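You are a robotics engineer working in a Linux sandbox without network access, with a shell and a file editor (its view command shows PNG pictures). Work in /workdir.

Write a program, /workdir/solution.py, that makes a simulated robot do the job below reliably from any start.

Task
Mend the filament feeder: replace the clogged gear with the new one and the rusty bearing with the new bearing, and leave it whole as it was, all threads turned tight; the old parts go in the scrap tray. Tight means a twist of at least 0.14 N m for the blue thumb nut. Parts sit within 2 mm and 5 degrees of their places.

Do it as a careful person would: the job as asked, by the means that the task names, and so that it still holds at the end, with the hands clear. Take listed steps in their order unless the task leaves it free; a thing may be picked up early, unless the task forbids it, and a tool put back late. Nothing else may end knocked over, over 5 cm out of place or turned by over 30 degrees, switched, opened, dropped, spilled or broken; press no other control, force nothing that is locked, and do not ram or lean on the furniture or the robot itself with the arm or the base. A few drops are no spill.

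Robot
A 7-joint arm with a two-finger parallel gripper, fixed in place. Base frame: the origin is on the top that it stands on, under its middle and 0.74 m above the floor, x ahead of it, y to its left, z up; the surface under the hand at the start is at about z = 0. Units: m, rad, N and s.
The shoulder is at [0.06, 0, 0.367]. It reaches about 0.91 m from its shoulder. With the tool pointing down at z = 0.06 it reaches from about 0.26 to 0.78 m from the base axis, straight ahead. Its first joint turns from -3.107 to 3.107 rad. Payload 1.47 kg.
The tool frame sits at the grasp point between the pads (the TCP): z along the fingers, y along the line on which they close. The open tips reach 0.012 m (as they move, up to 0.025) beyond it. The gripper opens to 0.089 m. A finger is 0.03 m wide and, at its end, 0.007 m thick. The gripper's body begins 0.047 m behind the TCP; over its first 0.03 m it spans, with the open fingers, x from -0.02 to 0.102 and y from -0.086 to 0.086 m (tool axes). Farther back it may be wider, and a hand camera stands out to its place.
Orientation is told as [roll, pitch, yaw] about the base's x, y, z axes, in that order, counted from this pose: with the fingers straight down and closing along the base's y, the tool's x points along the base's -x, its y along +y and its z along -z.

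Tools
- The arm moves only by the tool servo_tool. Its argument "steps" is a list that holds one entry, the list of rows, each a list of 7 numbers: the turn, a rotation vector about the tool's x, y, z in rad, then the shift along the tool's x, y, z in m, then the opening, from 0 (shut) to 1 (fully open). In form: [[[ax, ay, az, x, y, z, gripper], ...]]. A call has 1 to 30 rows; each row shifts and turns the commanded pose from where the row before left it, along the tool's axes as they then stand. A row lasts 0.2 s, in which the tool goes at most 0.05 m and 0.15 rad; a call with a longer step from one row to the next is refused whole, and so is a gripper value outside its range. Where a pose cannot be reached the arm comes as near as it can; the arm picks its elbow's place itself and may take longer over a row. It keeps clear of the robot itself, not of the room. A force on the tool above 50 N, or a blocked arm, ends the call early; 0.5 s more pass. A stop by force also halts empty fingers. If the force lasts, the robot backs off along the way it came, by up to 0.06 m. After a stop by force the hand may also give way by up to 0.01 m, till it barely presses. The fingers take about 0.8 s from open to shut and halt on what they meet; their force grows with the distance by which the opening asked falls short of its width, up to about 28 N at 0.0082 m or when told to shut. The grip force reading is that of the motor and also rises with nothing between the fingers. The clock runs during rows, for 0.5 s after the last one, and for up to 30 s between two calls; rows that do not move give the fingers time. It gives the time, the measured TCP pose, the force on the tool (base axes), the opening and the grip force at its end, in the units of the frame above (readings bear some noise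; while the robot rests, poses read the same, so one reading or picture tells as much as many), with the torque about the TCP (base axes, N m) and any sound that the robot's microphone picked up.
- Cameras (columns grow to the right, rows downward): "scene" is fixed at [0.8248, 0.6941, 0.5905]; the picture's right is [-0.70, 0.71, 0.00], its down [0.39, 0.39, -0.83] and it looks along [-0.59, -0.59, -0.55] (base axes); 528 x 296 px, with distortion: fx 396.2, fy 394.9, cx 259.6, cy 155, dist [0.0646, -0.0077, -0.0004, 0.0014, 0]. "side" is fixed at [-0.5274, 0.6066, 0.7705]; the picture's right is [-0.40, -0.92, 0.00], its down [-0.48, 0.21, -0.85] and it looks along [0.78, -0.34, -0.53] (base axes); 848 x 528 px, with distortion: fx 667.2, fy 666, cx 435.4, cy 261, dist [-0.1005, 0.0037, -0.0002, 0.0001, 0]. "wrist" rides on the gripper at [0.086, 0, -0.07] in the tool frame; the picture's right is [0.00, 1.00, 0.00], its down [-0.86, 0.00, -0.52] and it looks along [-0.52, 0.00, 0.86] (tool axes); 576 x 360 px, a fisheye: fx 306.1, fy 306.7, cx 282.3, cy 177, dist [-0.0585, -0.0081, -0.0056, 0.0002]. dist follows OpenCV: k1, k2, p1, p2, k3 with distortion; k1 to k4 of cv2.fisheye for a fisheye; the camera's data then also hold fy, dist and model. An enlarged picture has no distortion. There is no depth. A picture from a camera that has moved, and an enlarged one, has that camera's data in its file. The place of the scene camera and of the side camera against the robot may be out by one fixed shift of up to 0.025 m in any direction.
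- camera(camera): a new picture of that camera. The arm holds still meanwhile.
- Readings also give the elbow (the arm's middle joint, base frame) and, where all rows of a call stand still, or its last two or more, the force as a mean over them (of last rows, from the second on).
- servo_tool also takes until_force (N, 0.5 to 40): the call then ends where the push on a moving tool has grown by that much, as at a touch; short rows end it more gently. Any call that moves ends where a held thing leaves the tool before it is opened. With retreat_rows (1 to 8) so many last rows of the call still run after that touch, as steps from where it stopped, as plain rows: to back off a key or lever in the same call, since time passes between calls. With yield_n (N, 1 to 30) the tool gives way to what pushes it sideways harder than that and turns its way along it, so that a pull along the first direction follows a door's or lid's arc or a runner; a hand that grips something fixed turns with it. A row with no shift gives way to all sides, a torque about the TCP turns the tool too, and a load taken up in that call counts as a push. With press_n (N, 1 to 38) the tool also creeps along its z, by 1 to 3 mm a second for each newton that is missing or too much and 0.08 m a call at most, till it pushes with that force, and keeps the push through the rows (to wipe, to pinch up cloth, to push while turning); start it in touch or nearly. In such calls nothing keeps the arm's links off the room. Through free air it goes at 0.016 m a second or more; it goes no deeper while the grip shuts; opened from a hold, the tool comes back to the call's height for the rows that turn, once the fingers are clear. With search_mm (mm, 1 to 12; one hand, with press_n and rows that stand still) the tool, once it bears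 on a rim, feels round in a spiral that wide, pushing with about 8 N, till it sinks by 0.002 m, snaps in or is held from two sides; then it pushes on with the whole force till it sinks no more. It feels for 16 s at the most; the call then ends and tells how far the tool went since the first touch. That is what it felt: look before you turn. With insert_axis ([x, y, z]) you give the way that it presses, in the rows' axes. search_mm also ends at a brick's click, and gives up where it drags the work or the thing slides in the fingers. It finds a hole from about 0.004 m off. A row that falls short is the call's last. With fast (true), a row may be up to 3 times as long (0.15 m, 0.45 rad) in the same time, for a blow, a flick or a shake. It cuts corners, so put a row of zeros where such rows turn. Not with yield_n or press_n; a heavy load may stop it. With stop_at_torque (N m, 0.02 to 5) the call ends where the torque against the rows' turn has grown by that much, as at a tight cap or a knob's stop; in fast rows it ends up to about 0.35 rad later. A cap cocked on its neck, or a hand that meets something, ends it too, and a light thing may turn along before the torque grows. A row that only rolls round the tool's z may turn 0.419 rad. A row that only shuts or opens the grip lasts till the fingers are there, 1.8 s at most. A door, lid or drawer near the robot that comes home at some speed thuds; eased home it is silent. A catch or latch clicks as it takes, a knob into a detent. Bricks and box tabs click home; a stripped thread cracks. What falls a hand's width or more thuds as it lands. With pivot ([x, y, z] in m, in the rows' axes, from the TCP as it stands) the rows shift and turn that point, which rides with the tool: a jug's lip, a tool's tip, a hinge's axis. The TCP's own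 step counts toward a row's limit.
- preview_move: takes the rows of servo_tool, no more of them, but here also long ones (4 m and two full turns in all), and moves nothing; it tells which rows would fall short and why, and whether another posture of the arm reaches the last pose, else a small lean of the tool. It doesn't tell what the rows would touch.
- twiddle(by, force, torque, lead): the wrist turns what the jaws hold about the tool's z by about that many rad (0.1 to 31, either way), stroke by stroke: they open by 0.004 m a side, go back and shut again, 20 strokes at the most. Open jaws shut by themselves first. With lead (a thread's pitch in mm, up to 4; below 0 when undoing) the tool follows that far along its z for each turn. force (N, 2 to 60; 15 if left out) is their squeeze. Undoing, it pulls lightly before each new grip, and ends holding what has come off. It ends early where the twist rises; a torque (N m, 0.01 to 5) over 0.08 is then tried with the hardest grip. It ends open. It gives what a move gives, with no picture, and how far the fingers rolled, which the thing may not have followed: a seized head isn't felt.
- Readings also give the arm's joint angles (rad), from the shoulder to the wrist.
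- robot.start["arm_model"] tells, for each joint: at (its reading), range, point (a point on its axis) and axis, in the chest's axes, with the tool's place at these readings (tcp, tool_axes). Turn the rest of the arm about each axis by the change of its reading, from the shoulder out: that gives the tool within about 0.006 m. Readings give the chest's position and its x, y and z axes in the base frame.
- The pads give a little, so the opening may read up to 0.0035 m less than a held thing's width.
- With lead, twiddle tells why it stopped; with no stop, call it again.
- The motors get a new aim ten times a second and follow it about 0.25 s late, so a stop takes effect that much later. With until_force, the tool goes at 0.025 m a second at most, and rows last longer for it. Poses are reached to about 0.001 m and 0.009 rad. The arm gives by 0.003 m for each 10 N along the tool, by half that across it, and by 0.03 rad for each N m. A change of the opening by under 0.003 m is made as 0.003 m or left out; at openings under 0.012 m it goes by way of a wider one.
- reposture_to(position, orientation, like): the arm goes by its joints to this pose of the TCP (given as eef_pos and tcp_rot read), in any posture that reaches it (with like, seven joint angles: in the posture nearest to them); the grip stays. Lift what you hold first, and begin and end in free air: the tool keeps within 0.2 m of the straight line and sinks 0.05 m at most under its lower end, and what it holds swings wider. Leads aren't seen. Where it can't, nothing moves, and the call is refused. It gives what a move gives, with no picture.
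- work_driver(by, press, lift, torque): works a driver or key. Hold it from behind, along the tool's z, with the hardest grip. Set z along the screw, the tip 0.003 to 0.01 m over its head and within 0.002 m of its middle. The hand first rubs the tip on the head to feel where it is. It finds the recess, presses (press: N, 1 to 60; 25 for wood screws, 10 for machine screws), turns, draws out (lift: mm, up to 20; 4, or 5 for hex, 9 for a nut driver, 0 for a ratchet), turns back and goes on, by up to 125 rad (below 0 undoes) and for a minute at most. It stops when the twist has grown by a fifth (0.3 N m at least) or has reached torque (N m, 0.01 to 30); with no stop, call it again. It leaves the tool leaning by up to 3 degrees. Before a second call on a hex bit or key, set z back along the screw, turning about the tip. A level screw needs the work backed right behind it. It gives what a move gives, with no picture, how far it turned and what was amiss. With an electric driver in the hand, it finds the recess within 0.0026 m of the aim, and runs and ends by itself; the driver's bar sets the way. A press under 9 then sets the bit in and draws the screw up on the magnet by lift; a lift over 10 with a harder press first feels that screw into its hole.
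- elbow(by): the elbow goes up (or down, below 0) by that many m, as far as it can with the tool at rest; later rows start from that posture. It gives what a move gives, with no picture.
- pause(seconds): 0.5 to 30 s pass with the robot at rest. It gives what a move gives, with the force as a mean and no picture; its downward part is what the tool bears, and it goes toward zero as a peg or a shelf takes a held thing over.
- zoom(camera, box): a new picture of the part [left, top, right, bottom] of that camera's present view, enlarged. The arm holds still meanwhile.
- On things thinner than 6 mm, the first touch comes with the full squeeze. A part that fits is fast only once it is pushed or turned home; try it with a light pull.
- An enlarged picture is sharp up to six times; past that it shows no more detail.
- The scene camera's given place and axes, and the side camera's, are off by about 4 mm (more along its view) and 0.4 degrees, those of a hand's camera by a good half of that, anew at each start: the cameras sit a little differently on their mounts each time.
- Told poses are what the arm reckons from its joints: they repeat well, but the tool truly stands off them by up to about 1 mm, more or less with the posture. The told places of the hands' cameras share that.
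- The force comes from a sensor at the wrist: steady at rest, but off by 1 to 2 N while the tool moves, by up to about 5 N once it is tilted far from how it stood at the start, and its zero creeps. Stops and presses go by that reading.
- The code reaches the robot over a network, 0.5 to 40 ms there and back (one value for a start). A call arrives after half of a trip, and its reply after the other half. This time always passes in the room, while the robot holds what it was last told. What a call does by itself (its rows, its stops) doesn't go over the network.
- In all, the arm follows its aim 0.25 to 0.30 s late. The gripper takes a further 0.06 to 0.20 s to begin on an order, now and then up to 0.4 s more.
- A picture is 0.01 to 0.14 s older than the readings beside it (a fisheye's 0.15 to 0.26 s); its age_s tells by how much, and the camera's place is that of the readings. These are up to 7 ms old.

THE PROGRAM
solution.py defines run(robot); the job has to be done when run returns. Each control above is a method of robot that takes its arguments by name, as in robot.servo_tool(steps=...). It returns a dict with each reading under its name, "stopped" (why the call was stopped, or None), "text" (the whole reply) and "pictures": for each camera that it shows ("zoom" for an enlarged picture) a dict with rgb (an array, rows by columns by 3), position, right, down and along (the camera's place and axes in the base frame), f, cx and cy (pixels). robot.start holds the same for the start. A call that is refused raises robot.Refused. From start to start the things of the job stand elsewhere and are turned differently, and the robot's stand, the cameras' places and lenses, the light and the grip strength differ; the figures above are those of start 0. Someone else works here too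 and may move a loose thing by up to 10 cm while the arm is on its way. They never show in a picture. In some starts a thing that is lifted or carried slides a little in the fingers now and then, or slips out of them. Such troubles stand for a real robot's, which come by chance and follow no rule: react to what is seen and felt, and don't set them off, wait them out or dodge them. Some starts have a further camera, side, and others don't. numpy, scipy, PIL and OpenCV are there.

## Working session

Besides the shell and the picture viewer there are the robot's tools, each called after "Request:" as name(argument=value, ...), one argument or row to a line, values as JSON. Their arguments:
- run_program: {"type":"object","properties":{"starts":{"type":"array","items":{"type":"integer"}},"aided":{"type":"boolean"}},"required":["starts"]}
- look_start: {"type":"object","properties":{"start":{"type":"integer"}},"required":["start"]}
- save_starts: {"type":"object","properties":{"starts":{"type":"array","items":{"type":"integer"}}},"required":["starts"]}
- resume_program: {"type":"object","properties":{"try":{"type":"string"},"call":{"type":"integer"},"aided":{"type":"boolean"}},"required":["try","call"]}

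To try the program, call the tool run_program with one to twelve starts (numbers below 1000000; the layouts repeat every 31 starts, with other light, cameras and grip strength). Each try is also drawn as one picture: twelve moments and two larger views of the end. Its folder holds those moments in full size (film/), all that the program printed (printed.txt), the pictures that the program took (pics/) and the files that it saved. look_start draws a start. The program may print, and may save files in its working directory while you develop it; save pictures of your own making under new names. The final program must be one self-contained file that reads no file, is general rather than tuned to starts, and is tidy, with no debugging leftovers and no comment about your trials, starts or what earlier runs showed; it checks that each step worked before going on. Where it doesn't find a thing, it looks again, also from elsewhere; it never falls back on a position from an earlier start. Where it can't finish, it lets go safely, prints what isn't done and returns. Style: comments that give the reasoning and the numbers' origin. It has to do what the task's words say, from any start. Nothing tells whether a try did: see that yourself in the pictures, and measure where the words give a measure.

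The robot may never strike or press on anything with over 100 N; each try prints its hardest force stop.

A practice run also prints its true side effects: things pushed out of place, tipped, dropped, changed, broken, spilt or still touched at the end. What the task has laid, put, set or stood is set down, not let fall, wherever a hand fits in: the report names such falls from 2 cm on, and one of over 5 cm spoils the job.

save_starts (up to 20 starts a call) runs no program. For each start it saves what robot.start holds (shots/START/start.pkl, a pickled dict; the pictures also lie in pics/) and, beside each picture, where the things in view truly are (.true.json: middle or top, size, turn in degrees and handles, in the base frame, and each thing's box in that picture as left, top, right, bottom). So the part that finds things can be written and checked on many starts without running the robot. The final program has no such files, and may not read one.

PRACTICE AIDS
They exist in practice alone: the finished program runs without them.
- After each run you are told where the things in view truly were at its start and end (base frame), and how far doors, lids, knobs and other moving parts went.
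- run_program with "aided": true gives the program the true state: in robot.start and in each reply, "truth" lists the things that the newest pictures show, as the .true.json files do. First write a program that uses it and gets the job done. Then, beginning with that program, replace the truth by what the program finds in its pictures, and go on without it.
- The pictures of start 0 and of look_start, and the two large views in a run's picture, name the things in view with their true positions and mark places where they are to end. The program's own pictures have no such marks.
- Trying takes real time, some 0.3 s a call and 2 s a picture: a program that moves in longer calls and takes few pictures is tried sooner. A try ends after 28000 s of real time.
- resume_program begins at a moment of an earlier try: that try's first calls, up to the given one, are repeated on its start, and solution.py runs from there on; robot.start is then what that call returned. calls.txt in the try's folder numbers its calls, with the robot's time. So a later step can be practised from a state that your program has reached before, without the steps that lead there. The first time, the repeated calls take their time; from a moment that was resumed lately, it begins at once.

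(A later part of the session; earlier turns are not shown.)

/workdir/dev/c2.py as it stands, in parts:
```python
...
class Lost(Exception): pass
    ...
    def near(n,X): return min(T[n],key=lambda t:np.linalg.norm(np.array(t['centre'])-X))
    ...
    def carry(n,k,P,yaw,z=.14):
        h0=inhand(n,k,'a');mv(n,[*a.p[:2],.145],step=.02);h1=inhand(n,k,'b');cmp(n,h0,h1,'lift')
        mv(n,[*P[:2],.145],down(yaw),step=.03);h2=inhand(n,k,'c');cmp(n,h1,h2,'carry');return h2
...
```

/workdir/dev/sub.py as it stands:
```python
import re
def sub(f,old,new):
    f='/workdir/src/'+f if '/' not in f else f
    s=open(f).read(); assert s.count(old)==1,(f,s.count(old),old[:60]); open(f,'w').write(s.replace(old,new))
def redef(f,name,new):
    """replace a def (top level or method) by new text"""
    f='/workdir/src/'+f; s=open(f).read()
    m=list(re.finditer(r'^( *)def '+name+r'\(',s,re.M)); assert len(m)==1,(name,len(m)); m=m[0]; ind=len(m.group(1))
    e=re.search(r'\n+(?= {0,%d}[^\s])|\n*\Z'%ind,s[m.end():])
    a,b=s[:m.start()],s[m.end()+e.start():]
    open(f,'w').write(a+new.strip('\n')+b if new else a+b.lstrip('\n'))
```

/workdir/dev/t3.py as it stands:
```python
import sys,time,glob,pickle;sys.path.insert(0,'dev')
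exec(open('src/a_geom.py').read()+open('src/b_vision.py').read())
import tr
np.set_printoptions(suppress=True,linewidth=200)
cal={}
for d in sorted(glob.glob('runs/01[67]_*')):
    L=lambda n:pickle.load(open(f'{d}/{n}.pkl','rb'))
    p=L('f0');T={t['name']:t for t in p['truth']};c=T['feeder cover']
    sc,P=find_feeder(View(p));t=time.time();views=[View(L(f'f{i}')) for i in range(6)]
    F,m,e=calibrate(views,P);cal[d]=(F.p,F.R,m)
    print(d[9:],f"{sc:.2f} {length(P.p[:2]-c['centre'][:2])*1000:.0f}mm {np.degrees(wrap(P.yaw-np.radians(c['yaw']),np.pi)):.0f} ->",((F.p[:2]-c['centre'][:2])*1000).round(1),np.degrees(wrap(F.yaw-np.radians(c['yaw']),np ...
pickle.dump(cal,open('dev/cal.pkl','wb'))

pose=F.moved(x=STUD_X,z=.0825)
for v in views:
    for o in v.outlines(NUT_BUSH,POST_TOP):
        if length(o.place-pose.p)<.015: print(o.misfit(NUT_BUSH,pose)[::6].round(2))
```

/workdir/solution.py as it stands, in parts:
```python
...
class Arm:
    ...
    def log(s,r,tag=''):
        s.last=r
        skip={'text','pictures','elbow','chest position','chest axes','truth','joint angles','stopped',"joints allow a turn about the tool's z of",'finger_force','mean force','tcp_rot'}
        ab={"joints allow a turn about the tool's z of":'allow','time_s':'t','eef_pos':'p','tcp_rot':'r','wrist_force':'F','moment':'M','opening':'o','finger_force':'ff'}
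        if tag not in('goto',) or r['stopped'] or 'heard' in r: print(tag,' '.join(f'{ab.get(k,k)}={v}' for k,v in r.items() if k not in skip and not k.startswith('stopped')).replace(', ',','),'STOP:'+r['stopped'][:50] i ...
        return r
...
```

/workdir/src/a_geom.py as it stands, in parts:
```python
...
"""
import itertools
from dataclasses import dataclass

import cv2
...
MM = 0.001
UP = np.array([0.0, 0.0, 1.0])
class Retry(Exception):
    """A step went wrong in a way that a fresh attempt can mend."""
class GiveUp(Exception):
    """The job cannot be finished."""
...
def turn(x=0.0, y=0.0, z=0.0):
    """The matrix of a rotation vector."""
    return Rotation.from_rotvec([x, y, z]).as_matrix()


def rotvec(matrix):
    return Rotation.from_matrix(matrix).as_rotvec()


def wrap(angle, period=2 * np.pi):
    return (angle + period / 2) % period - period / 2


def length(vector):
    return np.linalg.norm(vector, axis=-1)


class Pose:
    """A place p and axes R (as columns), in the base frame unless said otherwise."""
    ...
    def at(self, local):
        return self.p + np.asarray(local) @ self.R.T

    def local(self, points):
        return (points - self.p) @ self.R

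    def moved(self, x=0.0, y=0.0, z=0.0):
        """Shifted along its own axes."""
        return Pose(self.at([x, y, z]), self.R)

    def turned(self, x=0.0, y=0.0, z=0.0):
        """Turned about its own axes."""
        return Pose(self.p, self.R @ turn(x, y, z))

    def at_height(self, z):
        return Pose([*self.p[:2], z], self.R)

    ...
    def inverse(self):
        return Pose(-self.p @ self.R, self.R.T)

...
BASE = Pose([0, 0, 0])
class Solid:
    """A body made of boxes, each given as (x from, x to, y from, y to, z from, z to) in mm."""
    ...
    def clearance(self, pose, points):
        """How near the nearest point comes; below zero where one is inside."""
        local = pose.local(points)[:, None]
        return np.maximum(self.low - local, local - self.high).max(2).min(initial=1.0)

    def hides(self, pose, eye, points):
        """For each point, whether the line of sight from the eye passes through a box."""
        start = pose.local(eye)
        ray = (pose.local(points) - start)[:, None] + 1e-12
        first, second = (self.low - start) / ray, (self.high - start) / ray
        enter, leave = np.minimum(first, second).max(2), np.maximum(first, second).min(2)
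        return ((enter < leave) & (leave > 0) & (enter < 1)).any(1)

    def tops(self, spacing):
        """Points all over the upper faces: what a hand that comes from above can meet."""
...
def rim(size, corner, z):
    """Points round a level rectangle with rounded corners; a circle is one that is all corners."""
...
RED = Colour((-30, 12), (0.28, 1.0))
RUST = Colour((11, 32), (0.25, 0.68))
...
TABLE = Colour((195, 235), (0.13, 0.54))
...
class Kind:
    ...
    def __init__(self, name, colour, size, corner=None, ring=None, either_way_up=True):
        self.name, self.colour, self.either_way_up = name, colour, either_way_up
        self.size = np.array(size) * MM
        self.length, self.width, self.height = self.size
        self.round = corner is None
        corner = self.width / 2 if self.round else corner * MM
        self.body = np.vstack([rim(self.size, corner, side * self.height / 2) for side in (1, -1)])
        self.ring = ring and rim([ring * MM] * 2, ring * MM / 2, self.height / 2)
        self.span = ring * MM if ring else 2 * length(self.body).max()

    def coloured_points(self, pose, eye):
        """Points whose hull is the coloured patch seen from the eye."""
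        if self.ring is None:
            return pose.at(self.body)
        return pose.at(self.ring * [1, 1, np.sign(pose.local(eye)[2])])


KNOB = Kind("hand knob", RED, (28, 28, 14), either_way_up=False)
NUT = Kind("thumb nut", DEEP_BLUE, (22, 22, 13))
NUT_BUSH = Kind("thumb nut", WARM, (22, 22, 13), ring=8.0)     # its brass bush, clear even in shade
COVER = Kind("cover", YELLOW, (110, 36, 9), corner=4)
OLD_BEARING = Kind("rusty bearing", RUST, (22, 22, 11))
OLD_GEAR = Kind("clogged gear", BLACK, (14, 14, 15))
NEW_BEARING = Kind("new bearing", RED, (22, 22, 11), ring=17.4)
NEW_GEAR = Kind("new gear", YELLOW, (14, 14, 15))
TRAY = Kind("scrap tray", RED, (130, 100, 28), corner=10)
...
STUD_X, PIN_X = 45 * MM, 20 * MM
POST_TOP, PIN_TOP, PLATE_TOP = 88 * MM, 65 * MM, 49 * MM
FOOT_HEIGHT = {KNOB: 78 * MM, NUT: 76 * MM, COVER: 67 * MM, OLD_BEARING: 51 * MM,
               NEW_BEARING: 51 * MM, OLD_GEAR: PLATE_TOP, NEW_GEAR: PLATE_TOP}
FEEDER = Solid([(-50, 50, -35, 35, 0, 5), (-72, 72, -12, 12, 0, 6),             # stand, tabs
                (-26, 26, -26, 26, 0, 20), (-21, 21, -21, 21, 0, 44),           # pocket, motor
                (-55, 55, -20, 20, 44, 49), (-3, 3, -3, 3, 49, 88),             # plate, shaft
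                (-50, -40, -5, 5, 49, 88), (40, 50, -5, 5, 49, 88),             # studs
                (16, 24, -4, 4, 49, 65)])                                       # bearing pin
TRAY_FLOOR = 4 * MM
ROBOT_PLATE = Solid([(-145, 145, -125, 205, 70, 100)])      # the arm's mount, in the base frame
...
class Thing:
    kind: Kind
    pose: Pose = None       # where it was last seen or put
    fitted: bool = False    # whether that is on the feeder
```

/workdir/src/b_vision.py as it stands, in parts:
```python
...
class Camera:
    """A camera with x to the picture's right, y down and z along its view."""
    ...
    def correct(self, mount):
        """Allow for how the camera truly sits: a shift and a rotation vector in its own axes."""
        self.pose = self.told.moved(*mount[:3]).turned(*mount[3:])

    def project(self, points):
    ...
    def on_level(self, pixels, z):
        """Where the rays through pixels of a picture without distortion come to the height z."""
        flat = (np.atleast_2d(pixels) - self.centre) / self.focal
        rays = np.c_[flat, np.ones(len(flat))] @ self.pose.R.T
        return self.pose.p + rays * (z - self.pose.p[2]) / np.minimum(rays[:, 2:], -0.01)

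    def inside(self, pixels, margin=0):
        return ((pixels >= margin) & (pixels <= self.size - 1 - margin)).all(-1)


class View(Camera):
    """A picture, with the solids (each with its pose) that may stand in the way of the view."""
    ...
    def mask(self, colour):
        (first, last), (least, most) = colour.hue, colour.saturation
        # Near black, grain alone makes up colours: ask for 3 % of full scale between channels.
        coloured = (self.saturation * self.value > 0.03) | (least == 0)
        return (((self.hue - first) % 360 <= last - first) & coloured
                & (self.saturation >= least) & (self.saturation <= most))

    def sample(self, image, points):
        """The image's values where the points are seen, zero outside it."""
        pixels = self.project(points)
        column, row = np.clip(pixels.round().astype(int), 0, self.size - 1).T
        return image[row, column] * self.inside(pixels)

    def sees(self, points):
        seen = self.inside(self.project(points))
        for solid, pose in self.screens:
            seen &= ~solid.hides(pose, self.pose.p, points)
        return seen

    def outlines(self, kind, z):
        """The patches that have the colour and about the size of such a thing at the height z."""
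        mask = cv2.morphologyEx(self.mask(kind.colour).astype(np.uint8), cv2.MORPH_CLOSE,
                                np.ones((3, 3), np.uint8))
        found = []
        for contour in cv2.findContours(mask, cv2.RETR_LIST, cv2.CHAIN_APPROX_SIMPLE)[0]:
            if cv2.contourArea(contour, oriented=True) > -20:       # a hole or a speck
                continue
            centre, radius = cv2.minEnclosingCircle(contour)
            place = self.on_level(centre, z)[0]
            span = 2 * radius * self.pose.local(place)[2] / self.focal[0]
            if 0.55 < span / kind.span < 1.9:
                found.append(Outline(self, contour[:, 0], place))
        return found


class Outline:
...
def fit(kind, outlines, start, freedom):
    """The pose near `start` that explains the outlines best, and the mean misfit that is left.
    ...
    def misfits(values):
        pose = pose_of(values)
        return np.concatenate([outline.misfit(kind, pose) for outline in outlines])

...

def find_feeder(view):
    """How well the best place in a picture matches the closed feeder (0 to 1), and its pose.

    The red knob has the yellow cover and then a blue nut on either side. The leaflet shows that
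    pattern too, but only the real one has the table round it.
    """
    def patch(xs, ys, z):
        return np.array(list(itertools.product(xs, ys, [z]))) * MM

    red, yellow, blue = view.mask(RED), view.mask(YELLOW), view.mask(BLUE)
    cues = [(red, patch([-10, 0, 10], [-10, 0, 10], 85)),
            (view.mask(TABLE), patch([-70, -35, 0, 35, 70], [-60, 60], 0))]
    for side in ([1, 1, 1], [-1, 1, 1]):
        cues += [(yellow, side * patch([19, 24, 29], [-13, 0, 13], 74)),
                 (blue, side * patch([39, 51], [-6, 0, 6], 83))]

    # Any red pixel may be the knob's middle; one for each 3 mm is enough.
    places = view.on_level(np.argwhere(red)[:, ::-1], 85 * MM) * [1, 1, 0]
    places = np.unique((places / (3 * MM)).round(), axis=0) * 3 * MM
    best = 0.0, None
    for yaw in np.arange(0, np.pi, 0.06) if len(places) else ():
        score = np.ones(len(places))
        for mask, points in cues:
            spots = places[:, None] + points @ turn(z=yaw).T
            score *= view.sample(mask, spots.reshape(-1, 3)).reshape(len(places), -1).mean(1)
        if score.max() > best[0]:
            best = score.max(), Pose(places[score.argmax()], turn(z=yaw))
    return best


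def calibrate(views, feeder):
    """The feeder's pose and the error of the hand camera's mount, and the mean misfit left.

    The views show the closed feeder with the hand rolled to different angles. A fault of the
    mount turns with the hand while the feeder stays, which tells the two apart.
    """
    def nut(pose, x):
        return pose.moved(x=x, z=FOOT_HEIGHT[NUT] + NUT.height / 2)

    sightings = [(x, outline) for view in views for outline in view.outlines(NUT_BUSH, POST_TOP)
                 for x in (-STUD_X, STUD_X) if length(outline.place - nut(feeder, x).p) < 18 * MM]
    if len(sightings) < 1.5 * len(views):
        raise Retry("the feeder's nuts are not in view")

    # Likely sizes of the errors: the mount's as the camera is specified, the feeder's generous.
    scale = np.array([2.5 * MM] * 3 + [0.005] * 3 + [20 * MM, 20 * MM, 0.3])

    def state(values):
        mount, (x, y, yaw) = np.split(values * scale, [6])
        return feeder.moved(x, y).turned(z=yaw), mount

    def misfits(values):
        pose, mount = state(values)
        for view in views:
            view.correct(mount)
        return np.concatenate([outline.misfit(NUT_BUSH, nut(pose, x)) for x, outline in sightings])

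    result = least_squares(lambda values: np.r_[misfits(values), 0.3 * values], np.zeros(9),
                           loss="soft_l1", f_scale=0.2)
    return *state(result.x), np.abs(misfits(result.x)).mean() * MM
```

```bash
cd /workdir && python - <<'EOF'
import sys;sys.path.insert(0,'dev')
from sub import *
sub('b_vision.py','''    sightings = [(x, outline) for view in views for outline in view.outlines(NUT_BUSH, POST_TOP)
                 for x in (-STUD_X, STUD_X) if length(outline.place - nut(feeder, x).p) < 18 * MM]
''','''    sightings = [(x, outline) for view in views for x in (-STUD_X, STUD_X)
                 for outline in view.outlines(NUT_BUSH, feeder.at([x, 0, POST_TOP]), 15 * MM)[:1]]
''')
sub('b_vision.py','''    def outlines(self, kind, z):
        """The patches that have the colour and about the size of such a thing at the height z."""
''','''    def outlines(self, kind, near, within):
        """The patches round a point with the colour and about the size of a kind, nearest first."""
''')
sub('b_vision.py','self.on_level(centre, z)[0]','self.on_level(centre, near[2])[0]')
sub('b_vision.py','''            if 0.55 < span / kind.span < 1.9:''','''            if 0.55 < span / kind.span < 1.9 and length(place - near) < within:''')
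sub('b_vision.py','''        return found
''','''        return sorted(found, key=lambda outline: length(outline.place - near))
''')
sub('b_vision.py','[0.005] * 3','[0.004] * 3')
sub('b_vision.py','0.3 * values], np.zeros(9)','0.5 * values], np.zeros(9)')
s=open('dev/t3.py').read()
s=s.replace('v.outlines(NUT_BUSH,POST_TOP)','v.outlines(NUT_BUSH,pose.at([0,0,.006]),.015)[:1]')
open('dev/t3.py','w').write(s)
EOF
python dev/t3.py | cut -d'>' -f2
```

```text
 [-0.2  0.4] 0.2 [-0.3  2.1  0.5  0.4  0.6  0.5] 0.12 0.1s
 [ 0.4 -1. ] -0.17 [ 1.3 -0.6 -2.5  5.   0.1  0.9] 0.75 0.1s
 [1.  0.4] -0.4 [ 0.5  1.9  0.6 -0.3  3.9  0.9] 0.18 0.1s
 [ 0.6 -0.2] 0.08 [ 1.2  0.5  0.4 -1.3  2.2  0.5] 0.13 0.1s
 [0.2 0.4] 0.05 [ 0.5  1.6 -0.5  4.5 -0.6 -0.4] 0.11 0.1s
 [-1.  -0.1] -0.04 [-0.6  1.3  1.2 -2.6 -1.6 -0.5] 0.12 0.1s
 [ 1.  -0.3] 0.19 [-1.1  1.  -1.8 -2.6  5.1  2.3] 0.13 0.1s
 [-0.6  0.9] 0.08 [ 0.6 -1.6 -1.5 -3.8  0.9 -0.7] 0.69 0.1s
 [-0.1  0.1] -0.05 [ 0.4  1.2 -5.7 -0.7  0.6  1.6] 0.72 0.1s
 [-0.5  0.2] 0.04 [-2.4  0.2  0.5  1.7  0.3  0.6] 0.12 0.1s
 [ 0.5 -1. ] 0.1 [ 0.1  1.2 -1.4 -1.3 -2.4 -1. ] 0.12 0.1s
 [-0.4 -0.2] 0.01 [-1.3  0.7  2.2  2.3  2.3  1.3] 0.16 0.1s
 [-0.6  0.2] 0.1 [-0.2 -0.1 -2.5  4.2  4.1  0.8] 0.15 0.1s
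 [0.6 0.5] -0.04 [ 0.5 -1.7 -0.4 -1.8  4.5  0.6] 0.14 0.1s
 [0.  1.2] 0.08 [-1.4 -1.2  0.8 -5.  -1.7 -0.5] 0.13 0.1s
 [ 0.3 -0.8] 0.13 [-0.5 -0.1  1.5 -0.8 -1.8 -0.6] 0.11 0.1s
 [-0.4 -0.8] 0.15 [-0.2  1.6  0.3 -0.5  0.1  0.3] 0.14 0.1s
 [ 0.3 -0.4] 0.1 [-1.   0.5  2.1  3.9  3.2  1.2] 0.15 0.1s
[-0.01  0.    0.1  -0.04 -0.09  0.1   0.02 -0.04]
[ 0.18  0.36  0.6   0.49  0.34 -0.23 -0.07 -0.32]
[-0.04  0.04  0.03 -0.04 -0.02 -0.02 -0.08 -0.13]
[ 0.16  0.11  0.01  0.02 -0.07 -0.    0.09  0.07]
[-0.34 -0.46 -0.2  -0.1   0.24  0.2   0.16 -0.25]
[-0.28 -0.27 -0.39 -0.35 -0.09  0.03  0.09  0.02]
```

```bash
cd /workdir && python - <<'EOF'
import sys;sys.path.insert(0,'dev')
from sub import *
sub('b_vision.py','np.abs(misfits(result.x)).mean() * MM\n','np.median(np.abs(misfits(result.x))) * MM\n')
sub('b_vision.py',"mount, and the mean misfit left.","mount, and the median misfit left.")
sub('b_vision.py','''def find_feeder(view):''','''def locate(kind, outlines):
    """The pose of a loose thing, standing, leaning or lying, and the mean misfit that is left."""
    def best(starts, freedom):
        return min((fit(kind, outlines, start, freedom) for start in starts), key=lambda r: r[1])

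    spin = 0 if kind.round else 90
    middle = np.mean([outline.place for outline in outlines], 0)
    headings = [Pose([*middle[:2], kind.height / 2], turn(z=i * np.pi / 4)) for i in range(4)]
    standing, misfit = best(headings[:1] if kind.round else headings, (50, 50, 0, 0, 0, spin))
    if misfit < 0.1 * MM or kind is TRAY:
        return standing, misfit
    tipped = [start.turned(y=tilt) for start in headings for tilt in (-0.5, 0.5, np.pi / 2)]
    free, free_misfit = best([standing] + tipped * kind.round, (30, 30, 30, 60, 60, spin))
    # More freedom always fits a little better; it counts only where it fits much better.
    off_table = free.tilt > 0.1 or abs(free.p[2] - standing.p[2]) > 2.5 * MM
    return (free, free_misfit) if off_table and free_misfit < 0.6 * misfit else (standing, misfit)


def find_feeder(view):''')
sub('a_geom.py','''    kind: Kind
    pose: Pose = None       # where it was last seen or put
    fitted: bool = False    # whether that is on the feeder
''','''    kind: Kind
    seat_x: float = 0.0     # where along the feeder it belongs
    fitted: bool = False    # whether it is thought to be on its post
    pose: Pose = None       # where it was last seen or put
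''')
sub('a_geom.py','''        self.span = ring''','''        self.solid = Solid([np.outer(size, [-0.5, 0.5]).ravel()])
        self.span = ring''')
EOF
cat > src/c_arm.py <<'EOF'
# ---------------------------------------------------------------------------------------------
# The arm
# ---------------------------------------------------------------------------------------------

# Link sizes as the robot's arm model gives them; both long links have a kink at the elbow.
SHOULDER = np.array([0.06, 0.0, 0.367])
UPPER_ARM, UPPER_KINK = np.hypot(0.293, 0.0525), np.arctan2(0.0525, 0.293)
FOREARM, FORE_KINK = np.hypot(0.3425, 0.0775), np.arctan2(0.0775, 0.3425)
WRIST_BACK, WRIST_ASIDE = 0.247, 0.076

FINGERS_DOWN = np.diag([1.0, -1.0, -1.0])       # tool axes with the hand camera towards +x
ZERO_ORIENTATION = np.diag([-1.0, 1.0, -1.0])   # tool axes where roll, pitch and yaw read zero
FULL_OPENING = 89 * MM
PAD_HALF_WIDTH, PAD_THICKNESS = 15 * MM, 7 * MM
TRAVEL_HEIGHT = 0.145       # the fingertips then pass 28 mm over the knob


def tip_reach(opening):
    """How far the fingertips stand beyond the TCP; they move on an arc."""
    return np.interp(opening / MM, [0, 14, 22, 36, 45, 60, 89],
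                     [24.2, 25.0, 25.1, 24.4, 23.5, 20.9, 12.1]) * MM


def hand_solid(least, most):
    """The room that the hand takes up, in the tool frame, at openings from least to most."""
    tips = tip_reach(least) / MM
    inner, outer = least / 2 / MM, most / 2 / MM
    boxes = [(-22, 22, -48, 48, -75, -41), (-50, 50, -50, 50, -170, -75),       # body, wrist
             (0, 102, -15, 15, -110, -60), (-125, 125, -125, 125, -300, -170)]   # camera, joints
    # Pad, finger and links: half width, thickness, and from where to where above the tips.
    for half, thick, low, high in [(15, 7, 0, 40), (9, 13, 7, 40), (10, 20, 40, 47),
                                   (10, 33, 47, 56), (10, 50, 56, 100)]:
        boxes += [(-half, half, inner, outer + thick, tips - high, tips - low),
                  (-half, half, -outer - thick, -inner, tips - high, tips - low)]
    return Solid(boxes)


def bearing_of(point):
    """Azimuth and distance of a point round the shoulder's axis."""
    x, y, _ = np.transpose(point - SHOULDER)
    return np.arctan2(y, x), np.hypot(x, y)


def from_polar(azimuth, radius, z, pitch=0.0, bank=0.0, roll=0.0):
    """A tool pose as the arm sees it: pitch points the fingers outward, and at zero roll the
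    camera is on the outer side and the last joint in the middle of its range."""
    heading = turn(z=azimuth)
    lean = Rotation.from_euler("YXZ", [-pitch, -bank, -roll]).as_matrix()
    return Pose([*(SHOULDER + radius * heading[:, 0])[:2], z], heading @ lean @ FINGERS_DOWN)


def to_polar(pose):
    azimuth, radius = bearing_of(pose.p)
    lean = Rotation.from_matrix(turn(z=-azimuth) @ pose.R @ FINGERS_DOWN).as_euler("YXZ")
    return np.array([azimuth, radius, pose.p[2], *-lean])


def arm_triangle(pose):
    """With the elbow up: how far the wrist is from the shoulder, how far the elbow is ahead of
    the vertical (an angle), and the angle between the two long links."""
    inward = pose.R[:, :2] @ (pose.R[:, :2].T @ ((SHOULDER - pose.p) * [1, 1, 0]))
    wrist = pose.at([0, 0, -WRIST_BACK]) + WRIST_ASIDE * inward / length(inward) - SHOULDER
    span = length(wrist)
    at_shoulder, at_elbow = np.arccos(np.clip(
        [(UPPER_ARM ** 2 + span ** 2 - FOREARM ** 2) / (2 * UPPER_ARM * span),
         (UPPER_ARM ** 2 + FOREARM ** 2 - span ** 2) / (2 * UPPER_ARM * FOREARM)], -1, 1))
    return span, np.arctan2(length(wrist[:2]), wrist[2]) - at_shoulder, at_elbow


def strain(pose):
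    """A cost for how ill a pose suits the arm; infinite where it is out of reach."""
    span, ahead, _ = arm_triangle(pose)
    _, radius, _, pitch, bank, roll = to_polar(pose)
    behind = -UPPER_ARM * np.sin(ahead)     # a wall may stand close behind the shoulder
    if span > UPPER_ARM + FOREARM - 10 * MM or radius < 0.205 or behind > 0.125 or abs(roll) > 2.3:
        return np.inf
    return 0.03 * roll ** 2 + 0.3 * pitch ** 2 + 0.6 * bank ** 2 + 10 * max(0, behind - 0.04)


class Arm:
    """Moves the tool and keeps the commanded pose, from which the robot's rows count."""

    def __init__(self, robot):
        self.robot = robot
        self.reading = robot.start
        self.pose = self.measured
        self.opening = FULL_OPENING     # as asked for; zero while it holds something
        self.sounds = []
        self.held = None                # the thing in the fingers ...
        self.grip = None                # ... and its pose in the tool frame

    @property
    def measured(self):
        orientation = Rotation.from_euler("xyz", self.reading["tcp_rot"]).as_matrix()
        return Pose(self.reading["eef_pos"], orientation @ ZERO_ORIENTATION)

    def spans(self, width):
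        """Whether the fingers stand as they do on a thing that wide; the pads give by 3.5 mm."""
        return -3.5 * MM < self.reading["opening"] - width < 1.5 * MM

    def follow(self, path, **options):
        """Go through the poses, one to a row. Tells whether a touch or twist ended it early."""
        for first in range(0, len(path), 30):
            poses = [self.pose] + path[first:first + 30]
            rows = [np.r_[rotvec(a.R.T @ b.R), a.local(b.p), self.opening / FULL_OPENING].round(8)
                    for a, b in zip(poses, poses[1:])]
            self.reading = self.robot.servo_tool(steps=[np.array(rows).tolist()], **options)
            self.sounds.append(self.reading.get("heard"))
            self.pose = poses[-1]
            stopped = self.reading["stopped"]
            if stopped and "as was asked" in stopped:       # it halts on the rows' line
                way = (poses[-1].p - poses[0].p) / length(poses[-1].p - poses[0].p)
                self.pose = Pose(poses[0].p + way * (way @ (self.measured.p - poses[0].p)),
                                 self.pose.R)
            elif stopped or "press_n" in options:
                self.pose = self.measured
            if self.held and not self.spans(self.held.kind.width):
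                lost, self.held = self.held, None
                lost.pose = (self.pose @ self.grip).at_height(lost.kind.height / 2)
                raise Retry(f"the {lost.kind.name} left the fingers")
            if stopped and ("limit" in stopped or "blocked" in stopped):
                raise Retry(stopped)
            if stopped:
                return True
        return False

    def move(self, goal, step=0.02, **options):
        """Go straight to the goal by steps of at most that length, each of 0.2 s."""
        start = self.pose
        shift, twist = goal.p - start.p, rotvec(start.R.T @ goal.R)
        count = int(max(length(shift) / step, length(twist) / 0.14)) + 1
        return self.follow([Pose(start.p + shift * share, start.R @ turn(*twist * share))
                            for share in np.arange(1, count + 1) / count], **options)

    def feel(self, distance, force, step=1 * MM):
        """Go along the fingers till they meet that force. Tells whether they did.

        A stop acts a row late, and the arm is stiff by 3 N for each mm: hence the short rows.
        """
        return self.move(self.pose.moved(z=distance), step, until_force=force)

    def lower(self, goal, step=4 * MM):
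        """Go to a pose that should be free, ready to stop, and take up the joints' play there."""
        if self.move(goal, step, until_force=5):
            raise Retry("something is in the way of the hand")
        self.rest()
        for _ in range(2):
            error = goal.p - self.measured.p
            if length(error) > 6 * MM:
                raise Retry("the arm falls short")
            if length(error) > 0.4 * MM:
                self.follow([Pose(self.pose.p + error, goal.R)] * 2)

    def rest(self):
        """Stand for 0.7 s: the arm catches up, and the next picture is not an older one."""
        self.follow([self.pose])

    def rise(self):
        """Draw back along the fingers, then go straight up to the height of travel."""
        if self.pose.p[2] > TRAVEL_HEIGHT - 2 * MM:
            return
        if self.pose.tilt > 0.05:
            self.move(self.pose.moved(z=-30 * MM), 6 * MM)
        self.move(self.pose.at_height(TRAVEL_HEIGHT), 10 * MM if self.held else 20 * MM)
        # Where the robot has shifted its aim by itself in a contact, that shows in free air.
        if length(self.measured.p - self.pose.p) > 2 * MM:
            self.rest()
            self.pose = Pose(self.measured.p, self.pose.R)

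    def travel(self, goal):
        """Go over everything to a pose at the height of travel or above, in an arc round the
        shoulder, so that the arm neither folds up nor rolls the wrist towards its limit."""
        self.rise()
        start, end = to_polar(self.pose), to_polar(goal.at_height(max(goal.p[2], TRAVEL_HEIGHT)))

        def path(count):
            return [from_polar(*point) for point in np.linspace(start, end, count + 1)]

        probe = path(10)
        tenth = max(max(length(b.p - a.p) / 0.03, length(rotvec(a.R.T @ b.R)) / 0.14)
                    for a, b in zip(probe, probe[1:]))
        poses = path(int(10 * tenth) + 1)
        self.follow(poses[1:] + poses[-1:] * 2)

    def unfold(self, azimuth, radius, z):
        """Take up the elbow-up posture, fingers down and camera outward, from any other."""
        goal = from_polar(azimuth, radius, z)
        self.move(self.pose.at_height(max(self.pose.p[2], z - 0.03)))
        _, ahead, at_elbow = arm_triangle(goal)
        shoulder, elbow = ahead - UPPER_KINK, np.pi - at_elbow + UPPER_KINK + FORE_KINK
        joints = np.array([azimuth, shoulder, 0, elbow, 0, np.pi - shoulder - elbow, 0])
        self.reading = self.robot.reposture_to(
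            position=goal.p.tolist(), orientation=[0, 0, float(wrap(azimuth + np.pi))],
            like=joints.tolist())
        self.pose = self.measured if self.reading["stopped"] else goal
        self.rest()

    def roll(self, angle, advance=0.0, step=0.41, **options):
        """Turn about the fingers' line and advance along it, as on a thread."""
        count = int(abs(angle) / step) + 1
        return self.follow([self.pose.moved(z=advance * share).turned(z=angle * share)
                            for share in np.arange(1, count + 1) / count], **options)

    def wiggle(self, advance, **options):
        """Twist the held thing to and fro while it advances: the friction of a tight fit then
        acts mostly round the post, and little of it is left for the pads to pull or push against.

        At more than 0.2 rad a pad that holds the bearing would meet the gear.
        """
        bore = self.pose.moved(x=self.grip.p[0])
        angles = [0.2, 0.2, -0.2, -0.2] * 7 + [0, 0]
        self.follow([bore.turned(z=angle).moved(x=-self.grip.p[0], z=advance * (row + 1) / 30)
                     for row, angle in enumerate(angles)], **options)

    def open(self, opening):
        self.held = None
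        opening = min(opening, FULL_OPENING)
        if opening != self.opening:
            self.opening = opening
            self.rest()

    def shut_on(self, width):
        """Shut with the whole force. Tells whether a thing of that width is in the fingers."""
        self.opening = 0.0
        self.rest()
        if not self.spans(width):       # the gripper is late now and then
            self.follow([self.pose] * 3)
        return self.spans(width)

    def hold(self, thing, x, z, lean=0.0):
        """Note a grip. The pads centre the thing and leave it free to lean only about their axis."""
        self.held, self.grip = thing, Pose([x, 0, z], turn(y=-lean) @ FINGERS_DOWN)

    @property
    def lean(self):
        """How far the held thing's top leans from the fingers' line towards the camera."""
        return np.arctan2(self.grip.R[0, 2], -self.grip.R[2, 2])

    def twist(self):
        """The torque about the vertical, as a mean of three: a reading is noisy by 0.02 N m."""
        return np.mean([self.robot.pause(seconds=0.5)["moment"][2] for _ in range(3)])


EOF
cat > src/d_plan.py <<'EOF'
# ---------------------------------------------------------------------------------------------
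# Where there is room, and how to grip
# ---------------------------------------------------------------------------------------------

class Scene:
    """What is known of the bench: the feeder, the things of the job, and where the table is bare."""
    CELL, CELLS = 5 * MM, 200

    def __init__(self, feeder, things):
        self.feeder, self.things = feeder, things
        self.corner = feeder.p[:2] - self.CELL * self.CELLS / 2
        indices = np.indices((self.CELLS, self.CELLS)).reshape(2, -1).T
        self.cells = np.c_[self.corner + indices * self.CELL, np.zeros(len(indices))]
        self.bare = np.zeros(len(indices), bool)
        for thing in things:
            if thing.fitted:
                thing.pose = self.seat(thing)

    def seat(self, part):
        return self.feeder.moved(x=part.seat_x, z=FOOT_HEIGHT[part.kind] + part.kind.height / 2)

    def indices(self, points):
        steps = ((points[..., :2] - self.corner) / self.CELL).round()
        return np.clip(steps, 0, self.CELLS - 1).astype(np.int32)

    def cell(self, point):
        return self.indices(point) @ [self.CELLS, 1]

    def depth(self, region):
        """How far each cell lies inside a region."""
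        return ndimage.distance_transform_edt(region.reshape(self.CELLS, -1)).ravel() * self.CELL

    def update(self, views):
        """A cell is bare if one of the views shows table there; one that none shows stays as it
        was. Looks flatter than 35 degrees hide too much behind each thing to count."""
        seen, bare = np.zeros((2, len(self.cells)), bool)
        for view in views:
            steep = length((self.cells - view.pose.p)[:, :2]) < 1.4 * view.pose.p[2]
            shown = np.flatnonzero(steep)[view.sees(self.cells[steep])]
            table = ndimage.binary_erosion(view.mask(TABLE), border_value=1)
            seen[shown] = True
            bare[shown] |= view.sample(table, self.cells[shown])
        self.bare = np.where(seen, bare, self.bare)

    def may_lie_at(self, point):
        """Whether a point is on this bench, within reach, and not up on the leaflet."""
        return (length(point - self.feeder.p) < 0.47 and 0.14 < bearing_of(point)[1] < 0.85
                and -0.03 < point[2] < 0.12 and self.depth(~self.bare)[self.cell(point)] < 0.09)

    def obstacles(self, near, but):
        """Points on what stands round a place: on known things, and on whatever else is not table.

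        The height of the latter is not known. It is taken to rise from its edge like the leaflet.
        """
        bodies = [self.feeder.at(FEEDER.tops(3 * MM)), ROBOT_PLATE.tops(8 * MM)]
        for thing in self.things:
            if thing is but or thing.pose is None or self.bare[self.cell(thing.pose.p)]:
                continue
            if thing.kind is not but.kind or length(thing.pose.p - near) > 10 * MM:
                bodies.append(thing.pose.at(thing.kind.body))
        known = np.zeros((self.CELLS, self.CELLS), np.uint8)
        for body in bodies:
            cv2.fillConvexPoly(known, cv2.convexHull(self.indices(body)[:, ::-1].copy()), 1)
        if but.pose is not None:
            outline = self.indices(but.pose.at(but.kind.body))[:, ::-1].copy()
            cv2.fillConvexPoly(known, cv2.convexHull(outline), 1)
        unknown = ~self.bare & ~ndimage.binary_dilation(known, iterations=2).ravel()
        other = (self.cells + np.outer(15 * MM + 1.5 * self.depth(unknown), UP))[unknown]
        return [points[length((points - near)[:, :2]) < 0.3] for points in (np.vstack(bodies), other)]

    def choose(self, options, thing, near):
        """The best of (cost, tool pose, opening) for a hand round the thing, with the room that
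        the hand has there and the arm's strain added to the cost."""
        known, other = self.obstacles(near, thing)
        best_cost, best = np.inf, None
        for cost, pose, opening in sorted(options, key=lambda option: option[0]):
            if cost >= best_cost:
                break
            cost += max(strain(pose), strain(pose.moved(z=-RUN_UP).at_height(TRAVEL_HEIGHT)))
            if cost >= best_cost:
                continue
            hand = hand_solid(thing.kind.width, opening)
            lowest = pose.at(fingertips(thing.kind.width, opening))[:, 2].min()
            room = hand.clearance(pose, known[known[:, 2] > lowest - 0.5 * MM])
            if room < 0.5 * MM:
                continue
            cost += 0.1 * max(0, 6 - room / MM)
            cost += 0.03 * np.clip(8 - hand.clearance(pose, other) / MM, 0, 25)
            if cost < best_cost:
                best_cost, best = cost, (pose, opening)
        if best is None:
            raise Retry(f"the hand has no room for the {thing.kind.name}")
        return best


RUN_UP = 35 * MM            # the last stretch to a grip or a set-down runs along the fingers
TIP_GAP = 1.5 * MM          # between the fingertips and what a gripped thing stands on
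PITCH_RANGE = (-0.6, 0.95)  # camera side down, then up: beyond it camera or wrist meet the table


def fingertips(width, opening):
    """The outer corners of the fingertips, as far out and down as they come while they shut."""
    return np.array(list(itertools.product([-1, 1], [-1, 1], [1]))) * [
        PAD_HALF_WIDTH, opening / 2 + PAD_THICKNESS, tip_reach(width)]


def pad_contact(kind, x, z, lean):
    """How much of a thing's height the pads cover, with its middle at x and z in the tool frame."""
    along = np.linspace(-0.5, 0.5, 30) * kind.height
    covered = ((abs(x + along * np.sin(lean)) < PAD_HALF_WIDTH)
               & (z - along * np.cos(lean) < tip_reach(kind.width)))
    return covered.mean() * kind.height


def fit_to_mount(kind, x, z, lean):
    """Whether a part can go on its post as it is held: straight, in the pads' middle, and with
    its foot no higher than the fingertips."""
    return (abs(lean) < 0.09 and abs(x) < 3.5 * MM and pad_contact(kind, x, z, lean) > 4 * MM
            and z + kind.height / 2 > tip_reach(kind.width) - 1.5 * MM)


def way_down(kind, lean):
    """The hand's pitch that sets a leaning thing down, and a cost for what is left to do.

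    A thing let go within 25 degrees of upright settles flat. One that is too far over is set on
    its rim, and the next grip stands it up.
    """
    lean = wrap(lean, np.pi if kind.either_way_up else 2 * np.pi)
    pitch = np.clip(lean, *PITCH_RANGE)
    if abs(lean - pitch) < 0.45:
        return pitch, 2 * abs(lean - pitch) + 0.3 * pitch ** 2
    lean -= np.sign(lean) * np.pi / 2
    pitch = np.clip(lean, *PITCH_RANGE)
    return pitch, 2.5 + 4 * abs(lean - pitch)


def grips(kind, pose):
    """All ways to take a thing across its width, as (cost, tool pose, opening).

    A grip straight along the bore costs nothing. Any other costs 1 or more, as the thing must
    then be put down and taken anew; it serves for things that are far, hemmed in or fallen over.
    """
    if kind.round and pose.tilt > 0.01:     # start with a level line of closing
        pose = pose.turned(z=np.arctan2(pose.R[2, 1], pose.R[2, 0]))
    floor = max(0.0, pose.at(kind.body)[:, 2].min())
    spins = np.radians(range(0, 360, 10 if kind.round else 180))
    for spin, lean in itertools.product(spins, np.radians(range(-180, 180, 5))):
        axes = pose.R @ turn(z=spin) @ FINGERS_DOWN @ turn(y=lean)
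        if (axes[2, 2] > -0.5 or abs(axes[2, 1]) > 0.5
                or not PITCH_RANGE[0] - 0.02 < np.arcsin(axes[2, 0]) < PITCH_RANGE[1] + 0.02):
            continue
        to_do = way_down(kind, lean)[1]
        # The larger gap keeps the fingertips over the feeder's stand, 5 mm high.
        for x, margin, gap in itertools.product((0, -7 * MM, 7 * MM), (7 * MM, 2.5 * MM),
                                                (TIP_GAP, 5.8 * MM)):
            opening = kind.width + 2 * margin
            drop = (fingertips(kind.width, opening) @ axes[2]).min()
            z = (pose.p[2] - x * axes[2, 0] + drop - floor - gap) / axes[2, 2]
            if lean == 0:
                z = max(z, tip_reach(kind.width) + TIP_GAP - kind.height / 2)
            contact = pad_contact(kind, x, z, lean)
            if contact < 2.9 * MM:
                continue
            cost = 0.08 * max(0, 7 - contact / MM) + 0.3 * (margin < 5 * MM)
            if lean != 0 or not fit_to_mount(kind, x, z, lean):
                cost += 1 + to_do
            yield cost, Pose(pose.p - axes @ [x, 0, z], axes), opening


def set_downs(kind, grip, pitch, spots, floor):
    """All ways to bring the held thing down on one of the (cost, place) spots."""
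    opening = kind.width + 10 * MM
    low_points = np.vstack([grip.at(kind.body), fingertips(kind.width, opening)])
    for heading in np.radians(range(0, 360, 15)):
        axes = turn(z=heading) @ FINGERS_DOWN @ turn(y=pitch)
        z = floor - (low_points @ axes[2]).min()
        for cost, spot in spots:
            yield cost, Pose(spot - axes @ grip.p, axes).at_height(z), opening


EOF
cat > src/e_eyes.py <<'EOF'
# ---------------------------------------------------------------------------------------------
# Looking
# ---------------------------------------------------------------------------------------------

class Eyes:
    """Carries the hand camera about to find and measure things."""

    def __init__(self, robot, arm):
        self.robot, self.arm = robot, arm
        self.scene = None
        self.mount = np.zeros(6)
        self.lens = Camera(robot.start["pictures"]["wrist"])
        self.lens_on_tool = arm.measured.inverse() @ self.lens.told

    def screens(self, but=None):
        """The solids on the bench that may hide something."""
        if self.scene is None:
            return []
        return [(FEEDER, self.scene.feeder), (ROBOT_PLATE, BASE)] + [
            (thing.kind.solid, self.scene.seat(thing)) for thing in self.scene.things
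            if thing.fitted and thing not in (but, self.arm.held)]

    def view(self, box=None, subject=None):
        """The hand camera's whole picture, or a part of it enlarged."""
        if box is None:
            picture = self.robot.camera(camera="wrist")["pictures"]["wrist"]
        else:
            picture = self.robot.zoom(camera="wrist", box=box)["pictures"]["zoom"]
        arm, gap = self.arm, self.arm.reading["opening"]
        screens = self.screens(subject) + [(finger_solid(gap - 2 * MM, gap + 2 * MM), arm.measured)]
        if arm.held not in (None, subject):
            screens.append((arm.held.kind.solid, arm.measured @ arm.grip))
        view = View(picture, screens)
        view.correct(self.mount)
        return view

    def zoom(self, point, radius, subject=None):
        self.lens.pose = self.arm.measured @ self.lens_on_tool
        return self.view(self.lens.box_round(point, radius), subject)

    def go(self, pose):
        """Go to a pose to look from, with empty fingers out of the view."""
        self.arm.rise()
        if not self.arm.held:
            self.arm.open(FULL_OPENING)
        self.arm.travel(pose)

    def feeder_from_afar(self):
        """The feeder's rough pose from the fixed cameras. The hand moves aside if it hides it."""
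        start = to_polar(self.arm.pose)
        for aside in ([0, 0, 0], [0, 0.12, 0.05], [0.2, 0, 0.1], [-0.2, 0, 0.1]):
            if any(aside):
                self.arm.move(Pose(from_polar(*start[:3] + aside).p, self.arm.pose.R))
            for name in sorted(set(self.robot.start["pictures"]) - {"wrist"}):
                whole = View(self.robot.camera(camera=name)["pictures"][name])
                _, pose = find_feeder(whole)
                if pose is None:
                    continue
                box = whole.box_round(pose.at([0, 0, PLATE_TOP]), 0.12)
                score, pose = find_feeder(View(self.robot.zoom(camera=name, box=box)["pictures"]["zoom"]))
                if score > FEEDER_SCORE:
                    return pose
        raise Retry("the feeder is not to be seen")

    def measure_feeder(self):
        """The feeder's exact pose; the same pictures tell how the hand camera sits."""
        rough = self.feeder_from_afar()
        azimuth, radius = bearing_of(rough.p)
        # Between these distances the elbow stays over the shoulder, clear of a wall behind it.
        self.arm.unfold(azimuth, np.clip(radius + 0.03, 0.42, 0.55), 0.38)
        score, rough = find_feeder(self.zoom(rough.at([0, 0, PLATE_TOP]), 0.12))
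        if score < FEEDER_SCORE:
            raise Retry("the feeder is not under the hand")
        azimuth, radius = bearing_of(rough.p)
        views = []
        for z, roll, sideways in [(0.21, -1.1, 0), (0.145, -2.2, 0.025), (0.145, -1.1, -0.025),
                                  (0.145, 0, 0.035), (0.145, 0, -0.035), (0.145, 1.1, 0.025),
                                  (0.145, 2.2, -0.025)]:
            self.go(from_polar(azimuth, max(radius, z + 0.12), z, roll=roll).moved(y=sideways))
            views.append(self.zoom(rough.at([0, 0, POST_TOP]), 0.06))
        feeder, self.mount, misfit = calibrate(views, rough)
        if misfit > 0.4 * MM:
            raise Retry("the pictures of the feeder do not agree")
        return feeder

    def viewpoints(self, point, subject):
        """Poses that put the camera on four sides of a point, those with a free view first."""
        azimuth, radius = bearing_of(point)
        pitch = 0.35 if radius > 0.66 else 0.0      # far out, the fingers cannot point straight down
        z = TRAVEL_HEIGHT + max(0.0, point[2] - 0.05)
        poses = [from_polar(azimuth, np.clip(radius, 0.27, 0.72), z, pitch, roll=roll)
                 for roll in (-0.6, 0.6, 1.9, -1.9)]
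        round_it = point + rim([24 * MM] * 2, 12 * MM, 0)

        def hidden(pose):
            eye = pose.at(self.lens_on_tool.p)
            return max(solid.hides(place, eye, round_it).mean().round(1)
                       for solid, place in self.screens(subject))

        return sorted(poses, key=hidden)

    def overviews(self):
        """Goes to poses high over the bench, one after the other, and maps the table from each."""
        azimuth, _ = bearing_of(self.scene.feeder.p)
        for radius, pitch, roll in [(0.62, 0.25, 0), (0.40, 0, 0), (0.5, 0, -1.5), (0.5, 0, 1.5)]:
            self.go(from_polar(azimuth, radius, 0.35, pitch, roll=roll))
            self.scene.update([self.view()])
            yield

    def tiles(self):
        """The present view in six overlapping parts, each enlarged three times."""
        width, height = self.lens.size
        side = int(width / 3)
        return [self.view([left, top, left + side, top + side])
                for top in (0, int(0.38 * height))
                for left in (int(share * width) for share in (0.06, 0.333, 0.606))]

    def sightings(self, thing, views):
        """Places where the views show something like the thing, the likeliest first."""
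        kind, found = thing.kind, []
        twins = [other.pose.p for other in self.scene.things
                 if other.kind is kind and other is not thing and other.fitted]
        for view in views:
            for outline in view.outlines(kind, self.scene.feeder.at([0, 0, kind.height / 2]), 0.5):
                if not self.scene.may_lie_at(outline.place) or outline.cut.mean() > 0.7:
                    continue
                pose, misfit = locate(kind, [outline])
                if (misfit < 2 * kind.tolerance and self.scene.may_lie_at(pose.p)
                        and all(length(pose.p - twin) > 25 * MM for twin in twins)):
                    found.append((misfit, pose.p))
        return [place for _, place in sorted(found, key=lambda sighting: sighting[0])[:3]]

    def places_to_try(self, thing):
        """Where the thing was; then what shows round there, all over the bench, and at last from
        close by round the feeder and the tray, which hide the most."""
        def round_about(point):
            for pose in self.viewpoints(point, thing):
                self.go(pose)
                yield from self.sightings(thing, [self.zoom(point, 0.14, thing)])

        if thing.pose is not None:
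            yield thing.pose.p
            yield from round_about(thing.pose.p)
        for _ in self.overviews():
            yield from self.sightings(thing, self.tiles())
        yield from round_about(self.scene.feeder.at([0, 0, POST_TOP]))
        for other in self.scene.things:
            if other.kind is TRAY and other is not thing and other.pose is not None:
                yield from round_about(other.pose.p)

    def measure(self, thing, place):
        """The thing's pose from two views of a place, or None if it is not there."""
        kind, outlines, wholes, pose = thing.kind, [], [], None
        for viewpoint in self.viewpoints(place, thing):
            self.go(viewpoint)
            wholes.append(self.view())
            view = self.zoom(place, kind.length / 2 + 35 * MM, thing)
            for newest in view.outlines(kind, place, 35 * MM)[:1]:
                fits = [locate(kind, [earlier, newest]) for earlier in outlines]
                pose = next((found for found, misfit in sorted(fits, key=lambda result: result[1])
                             if misfit < kind.tolerance and self.scene.may_lie_at(found.p)), None)
                outlines.append(newest)
            if pose is not None or (len(wholes) == 2 and not outlines):
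                break
        self.scene.update(wholes)
        if pose is not None and pose.R[2, 2] < 0:
            pose = pose.turned(x=np.pi)
        return pose

    def find(self, thing):
        for place in self.places_to_try(thing):
            pose = self.measure(thing, place)
            if pose is not None:
                thing.pose = pose
                return
        raise GiveUp(f"the {thing.kind.name} is nowhere to be seen")

    def still_there(self, thing):
        """A last look before the fingers go down round a thing; a hidden one is taken on trust."""
        view = self.zoom(thing.pose.p, thing.kind.length / 2 + 15 * MM, thing)
        if view.sees(thing.pose.at(thing.kind.body)).mean() < 0.6:
            return True
        return any(np.median(np.abs(outline.misfit(thing.kind, thing.pose))) < 1.5 * MM
                   for outline in view.outlines(thing.kind, thing.pose.p, 30 * MM))

    def check_grip(self):
        """See how the held thing sits in the fingers now. Tells whether it has slid.

        Where it does not stand out (the old parts are too dark), touch has to tell later.
        """
        arm, before = self.arm, self.arm.grip
        kind = NUT_BUSH if arm.held.kind is NUT else arm.held.kind
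        if kind in (OLD_BEARING, OLD_GEAR):
            return False
        expected = arm.measured @ before
        view = self.zoom(expected.p, kind.length / 2 + 12 * MM, arm.held)
        middle = kind.coloured_points(expected, view.pose.p).mean(0)
        for outline in view.outlines(kind, middle, kind.length / 4 + 15 * MM):
            # Things slide mostly the way their weight pulls.
            pose, misfit = fit(kind, [outline], expected, (1, 0, 5, 0, 3, 0))
            if misfit < kind.tolerance:
                arm.grip = arm.measured.inverse() @ pose
                break
        return length(arm.grip.p - before.p) > 3 * MM or length(rotvec(before.R.T @ arm.grip.R)) > 0.15

    def share(self, colour, points):
        """The share of the points that show a colour, of those that are in view."""
        middle = points.mean(0)
        view = self.zoom(middle, length(points - middle).max() + 10 * MM)
        shown = view.sample(view.mask(colour), points)[view.sees(points)]
        return shown.mean() if len(shown) else 0.0


EOF
cat > src/f_job.py <<'EOF'
# ---------------------------------------------------------------------------------------------
# The job
# ---------------------------------------------------------------------------------------------

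ATTEMPTS = 8                # for one step; standing a fallen part up uses up to three of them
THREAD_LEAD = 1 * MM / (2 * np.pi)
THREAD_LENGTH = 6 * MM      # a nut slides down its stud till it is that far from its seat
STROKE = 4.0                # one turning stroke, half of it to either side of the wrist's middle
TIGHT = 0.22                # N m: the 0.14 asked for, plus the sensor's noise and the thread's settling
HOME_PUSH = 36              # N: push fits go home with 35 N at the most


class Job:
    def __init__(self, robot):
        self.arm = Arm(robot)
        self.eyes = Eyes(robot, self.arm)
        self.refused = robot.Refused
        self.scene = None
        self.knob, self.cover, self.old_gear = (Thing(kind, 0, True) for kind in (KNOB, COVER, OLD_GEAR))
        self.nuts = [Thing(NUT, x, True) for x in (-STUD_X, STUD_X)]
        self.old_bearing = Thing(OLD_BEARING, PIN_X, True)
        self.new_gear, self.new_bearing = Thing(NEW_GEAR), Thing(NEW_BEARING, PIN_X)
        self.tray = Thing(TRAY)
        self.failed_grips = []

    def steps(self):
        """The bearing leaves no room for the fingers at the gear: it goes out first and in last."""
        yield "find the feeder", self.find_feeder
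        for thing in (self.new_gear, self.new_bearing, self.tray):
            yield f"find the {thing.kind.name}", partial(self.eyes.find, thing)
        for part in (self.knob, *self.nuts, self.cover):
            yield f"take off the {part.kind.name}", partial(self.lay_aside, part)
        yield "find the rusty bearing", self.find_bearing_side
        for part in (self.old_bearing, self.old_gear):
            yield f"put the {part.kind.name} in the scrap tray", partial(self.scrap, part)
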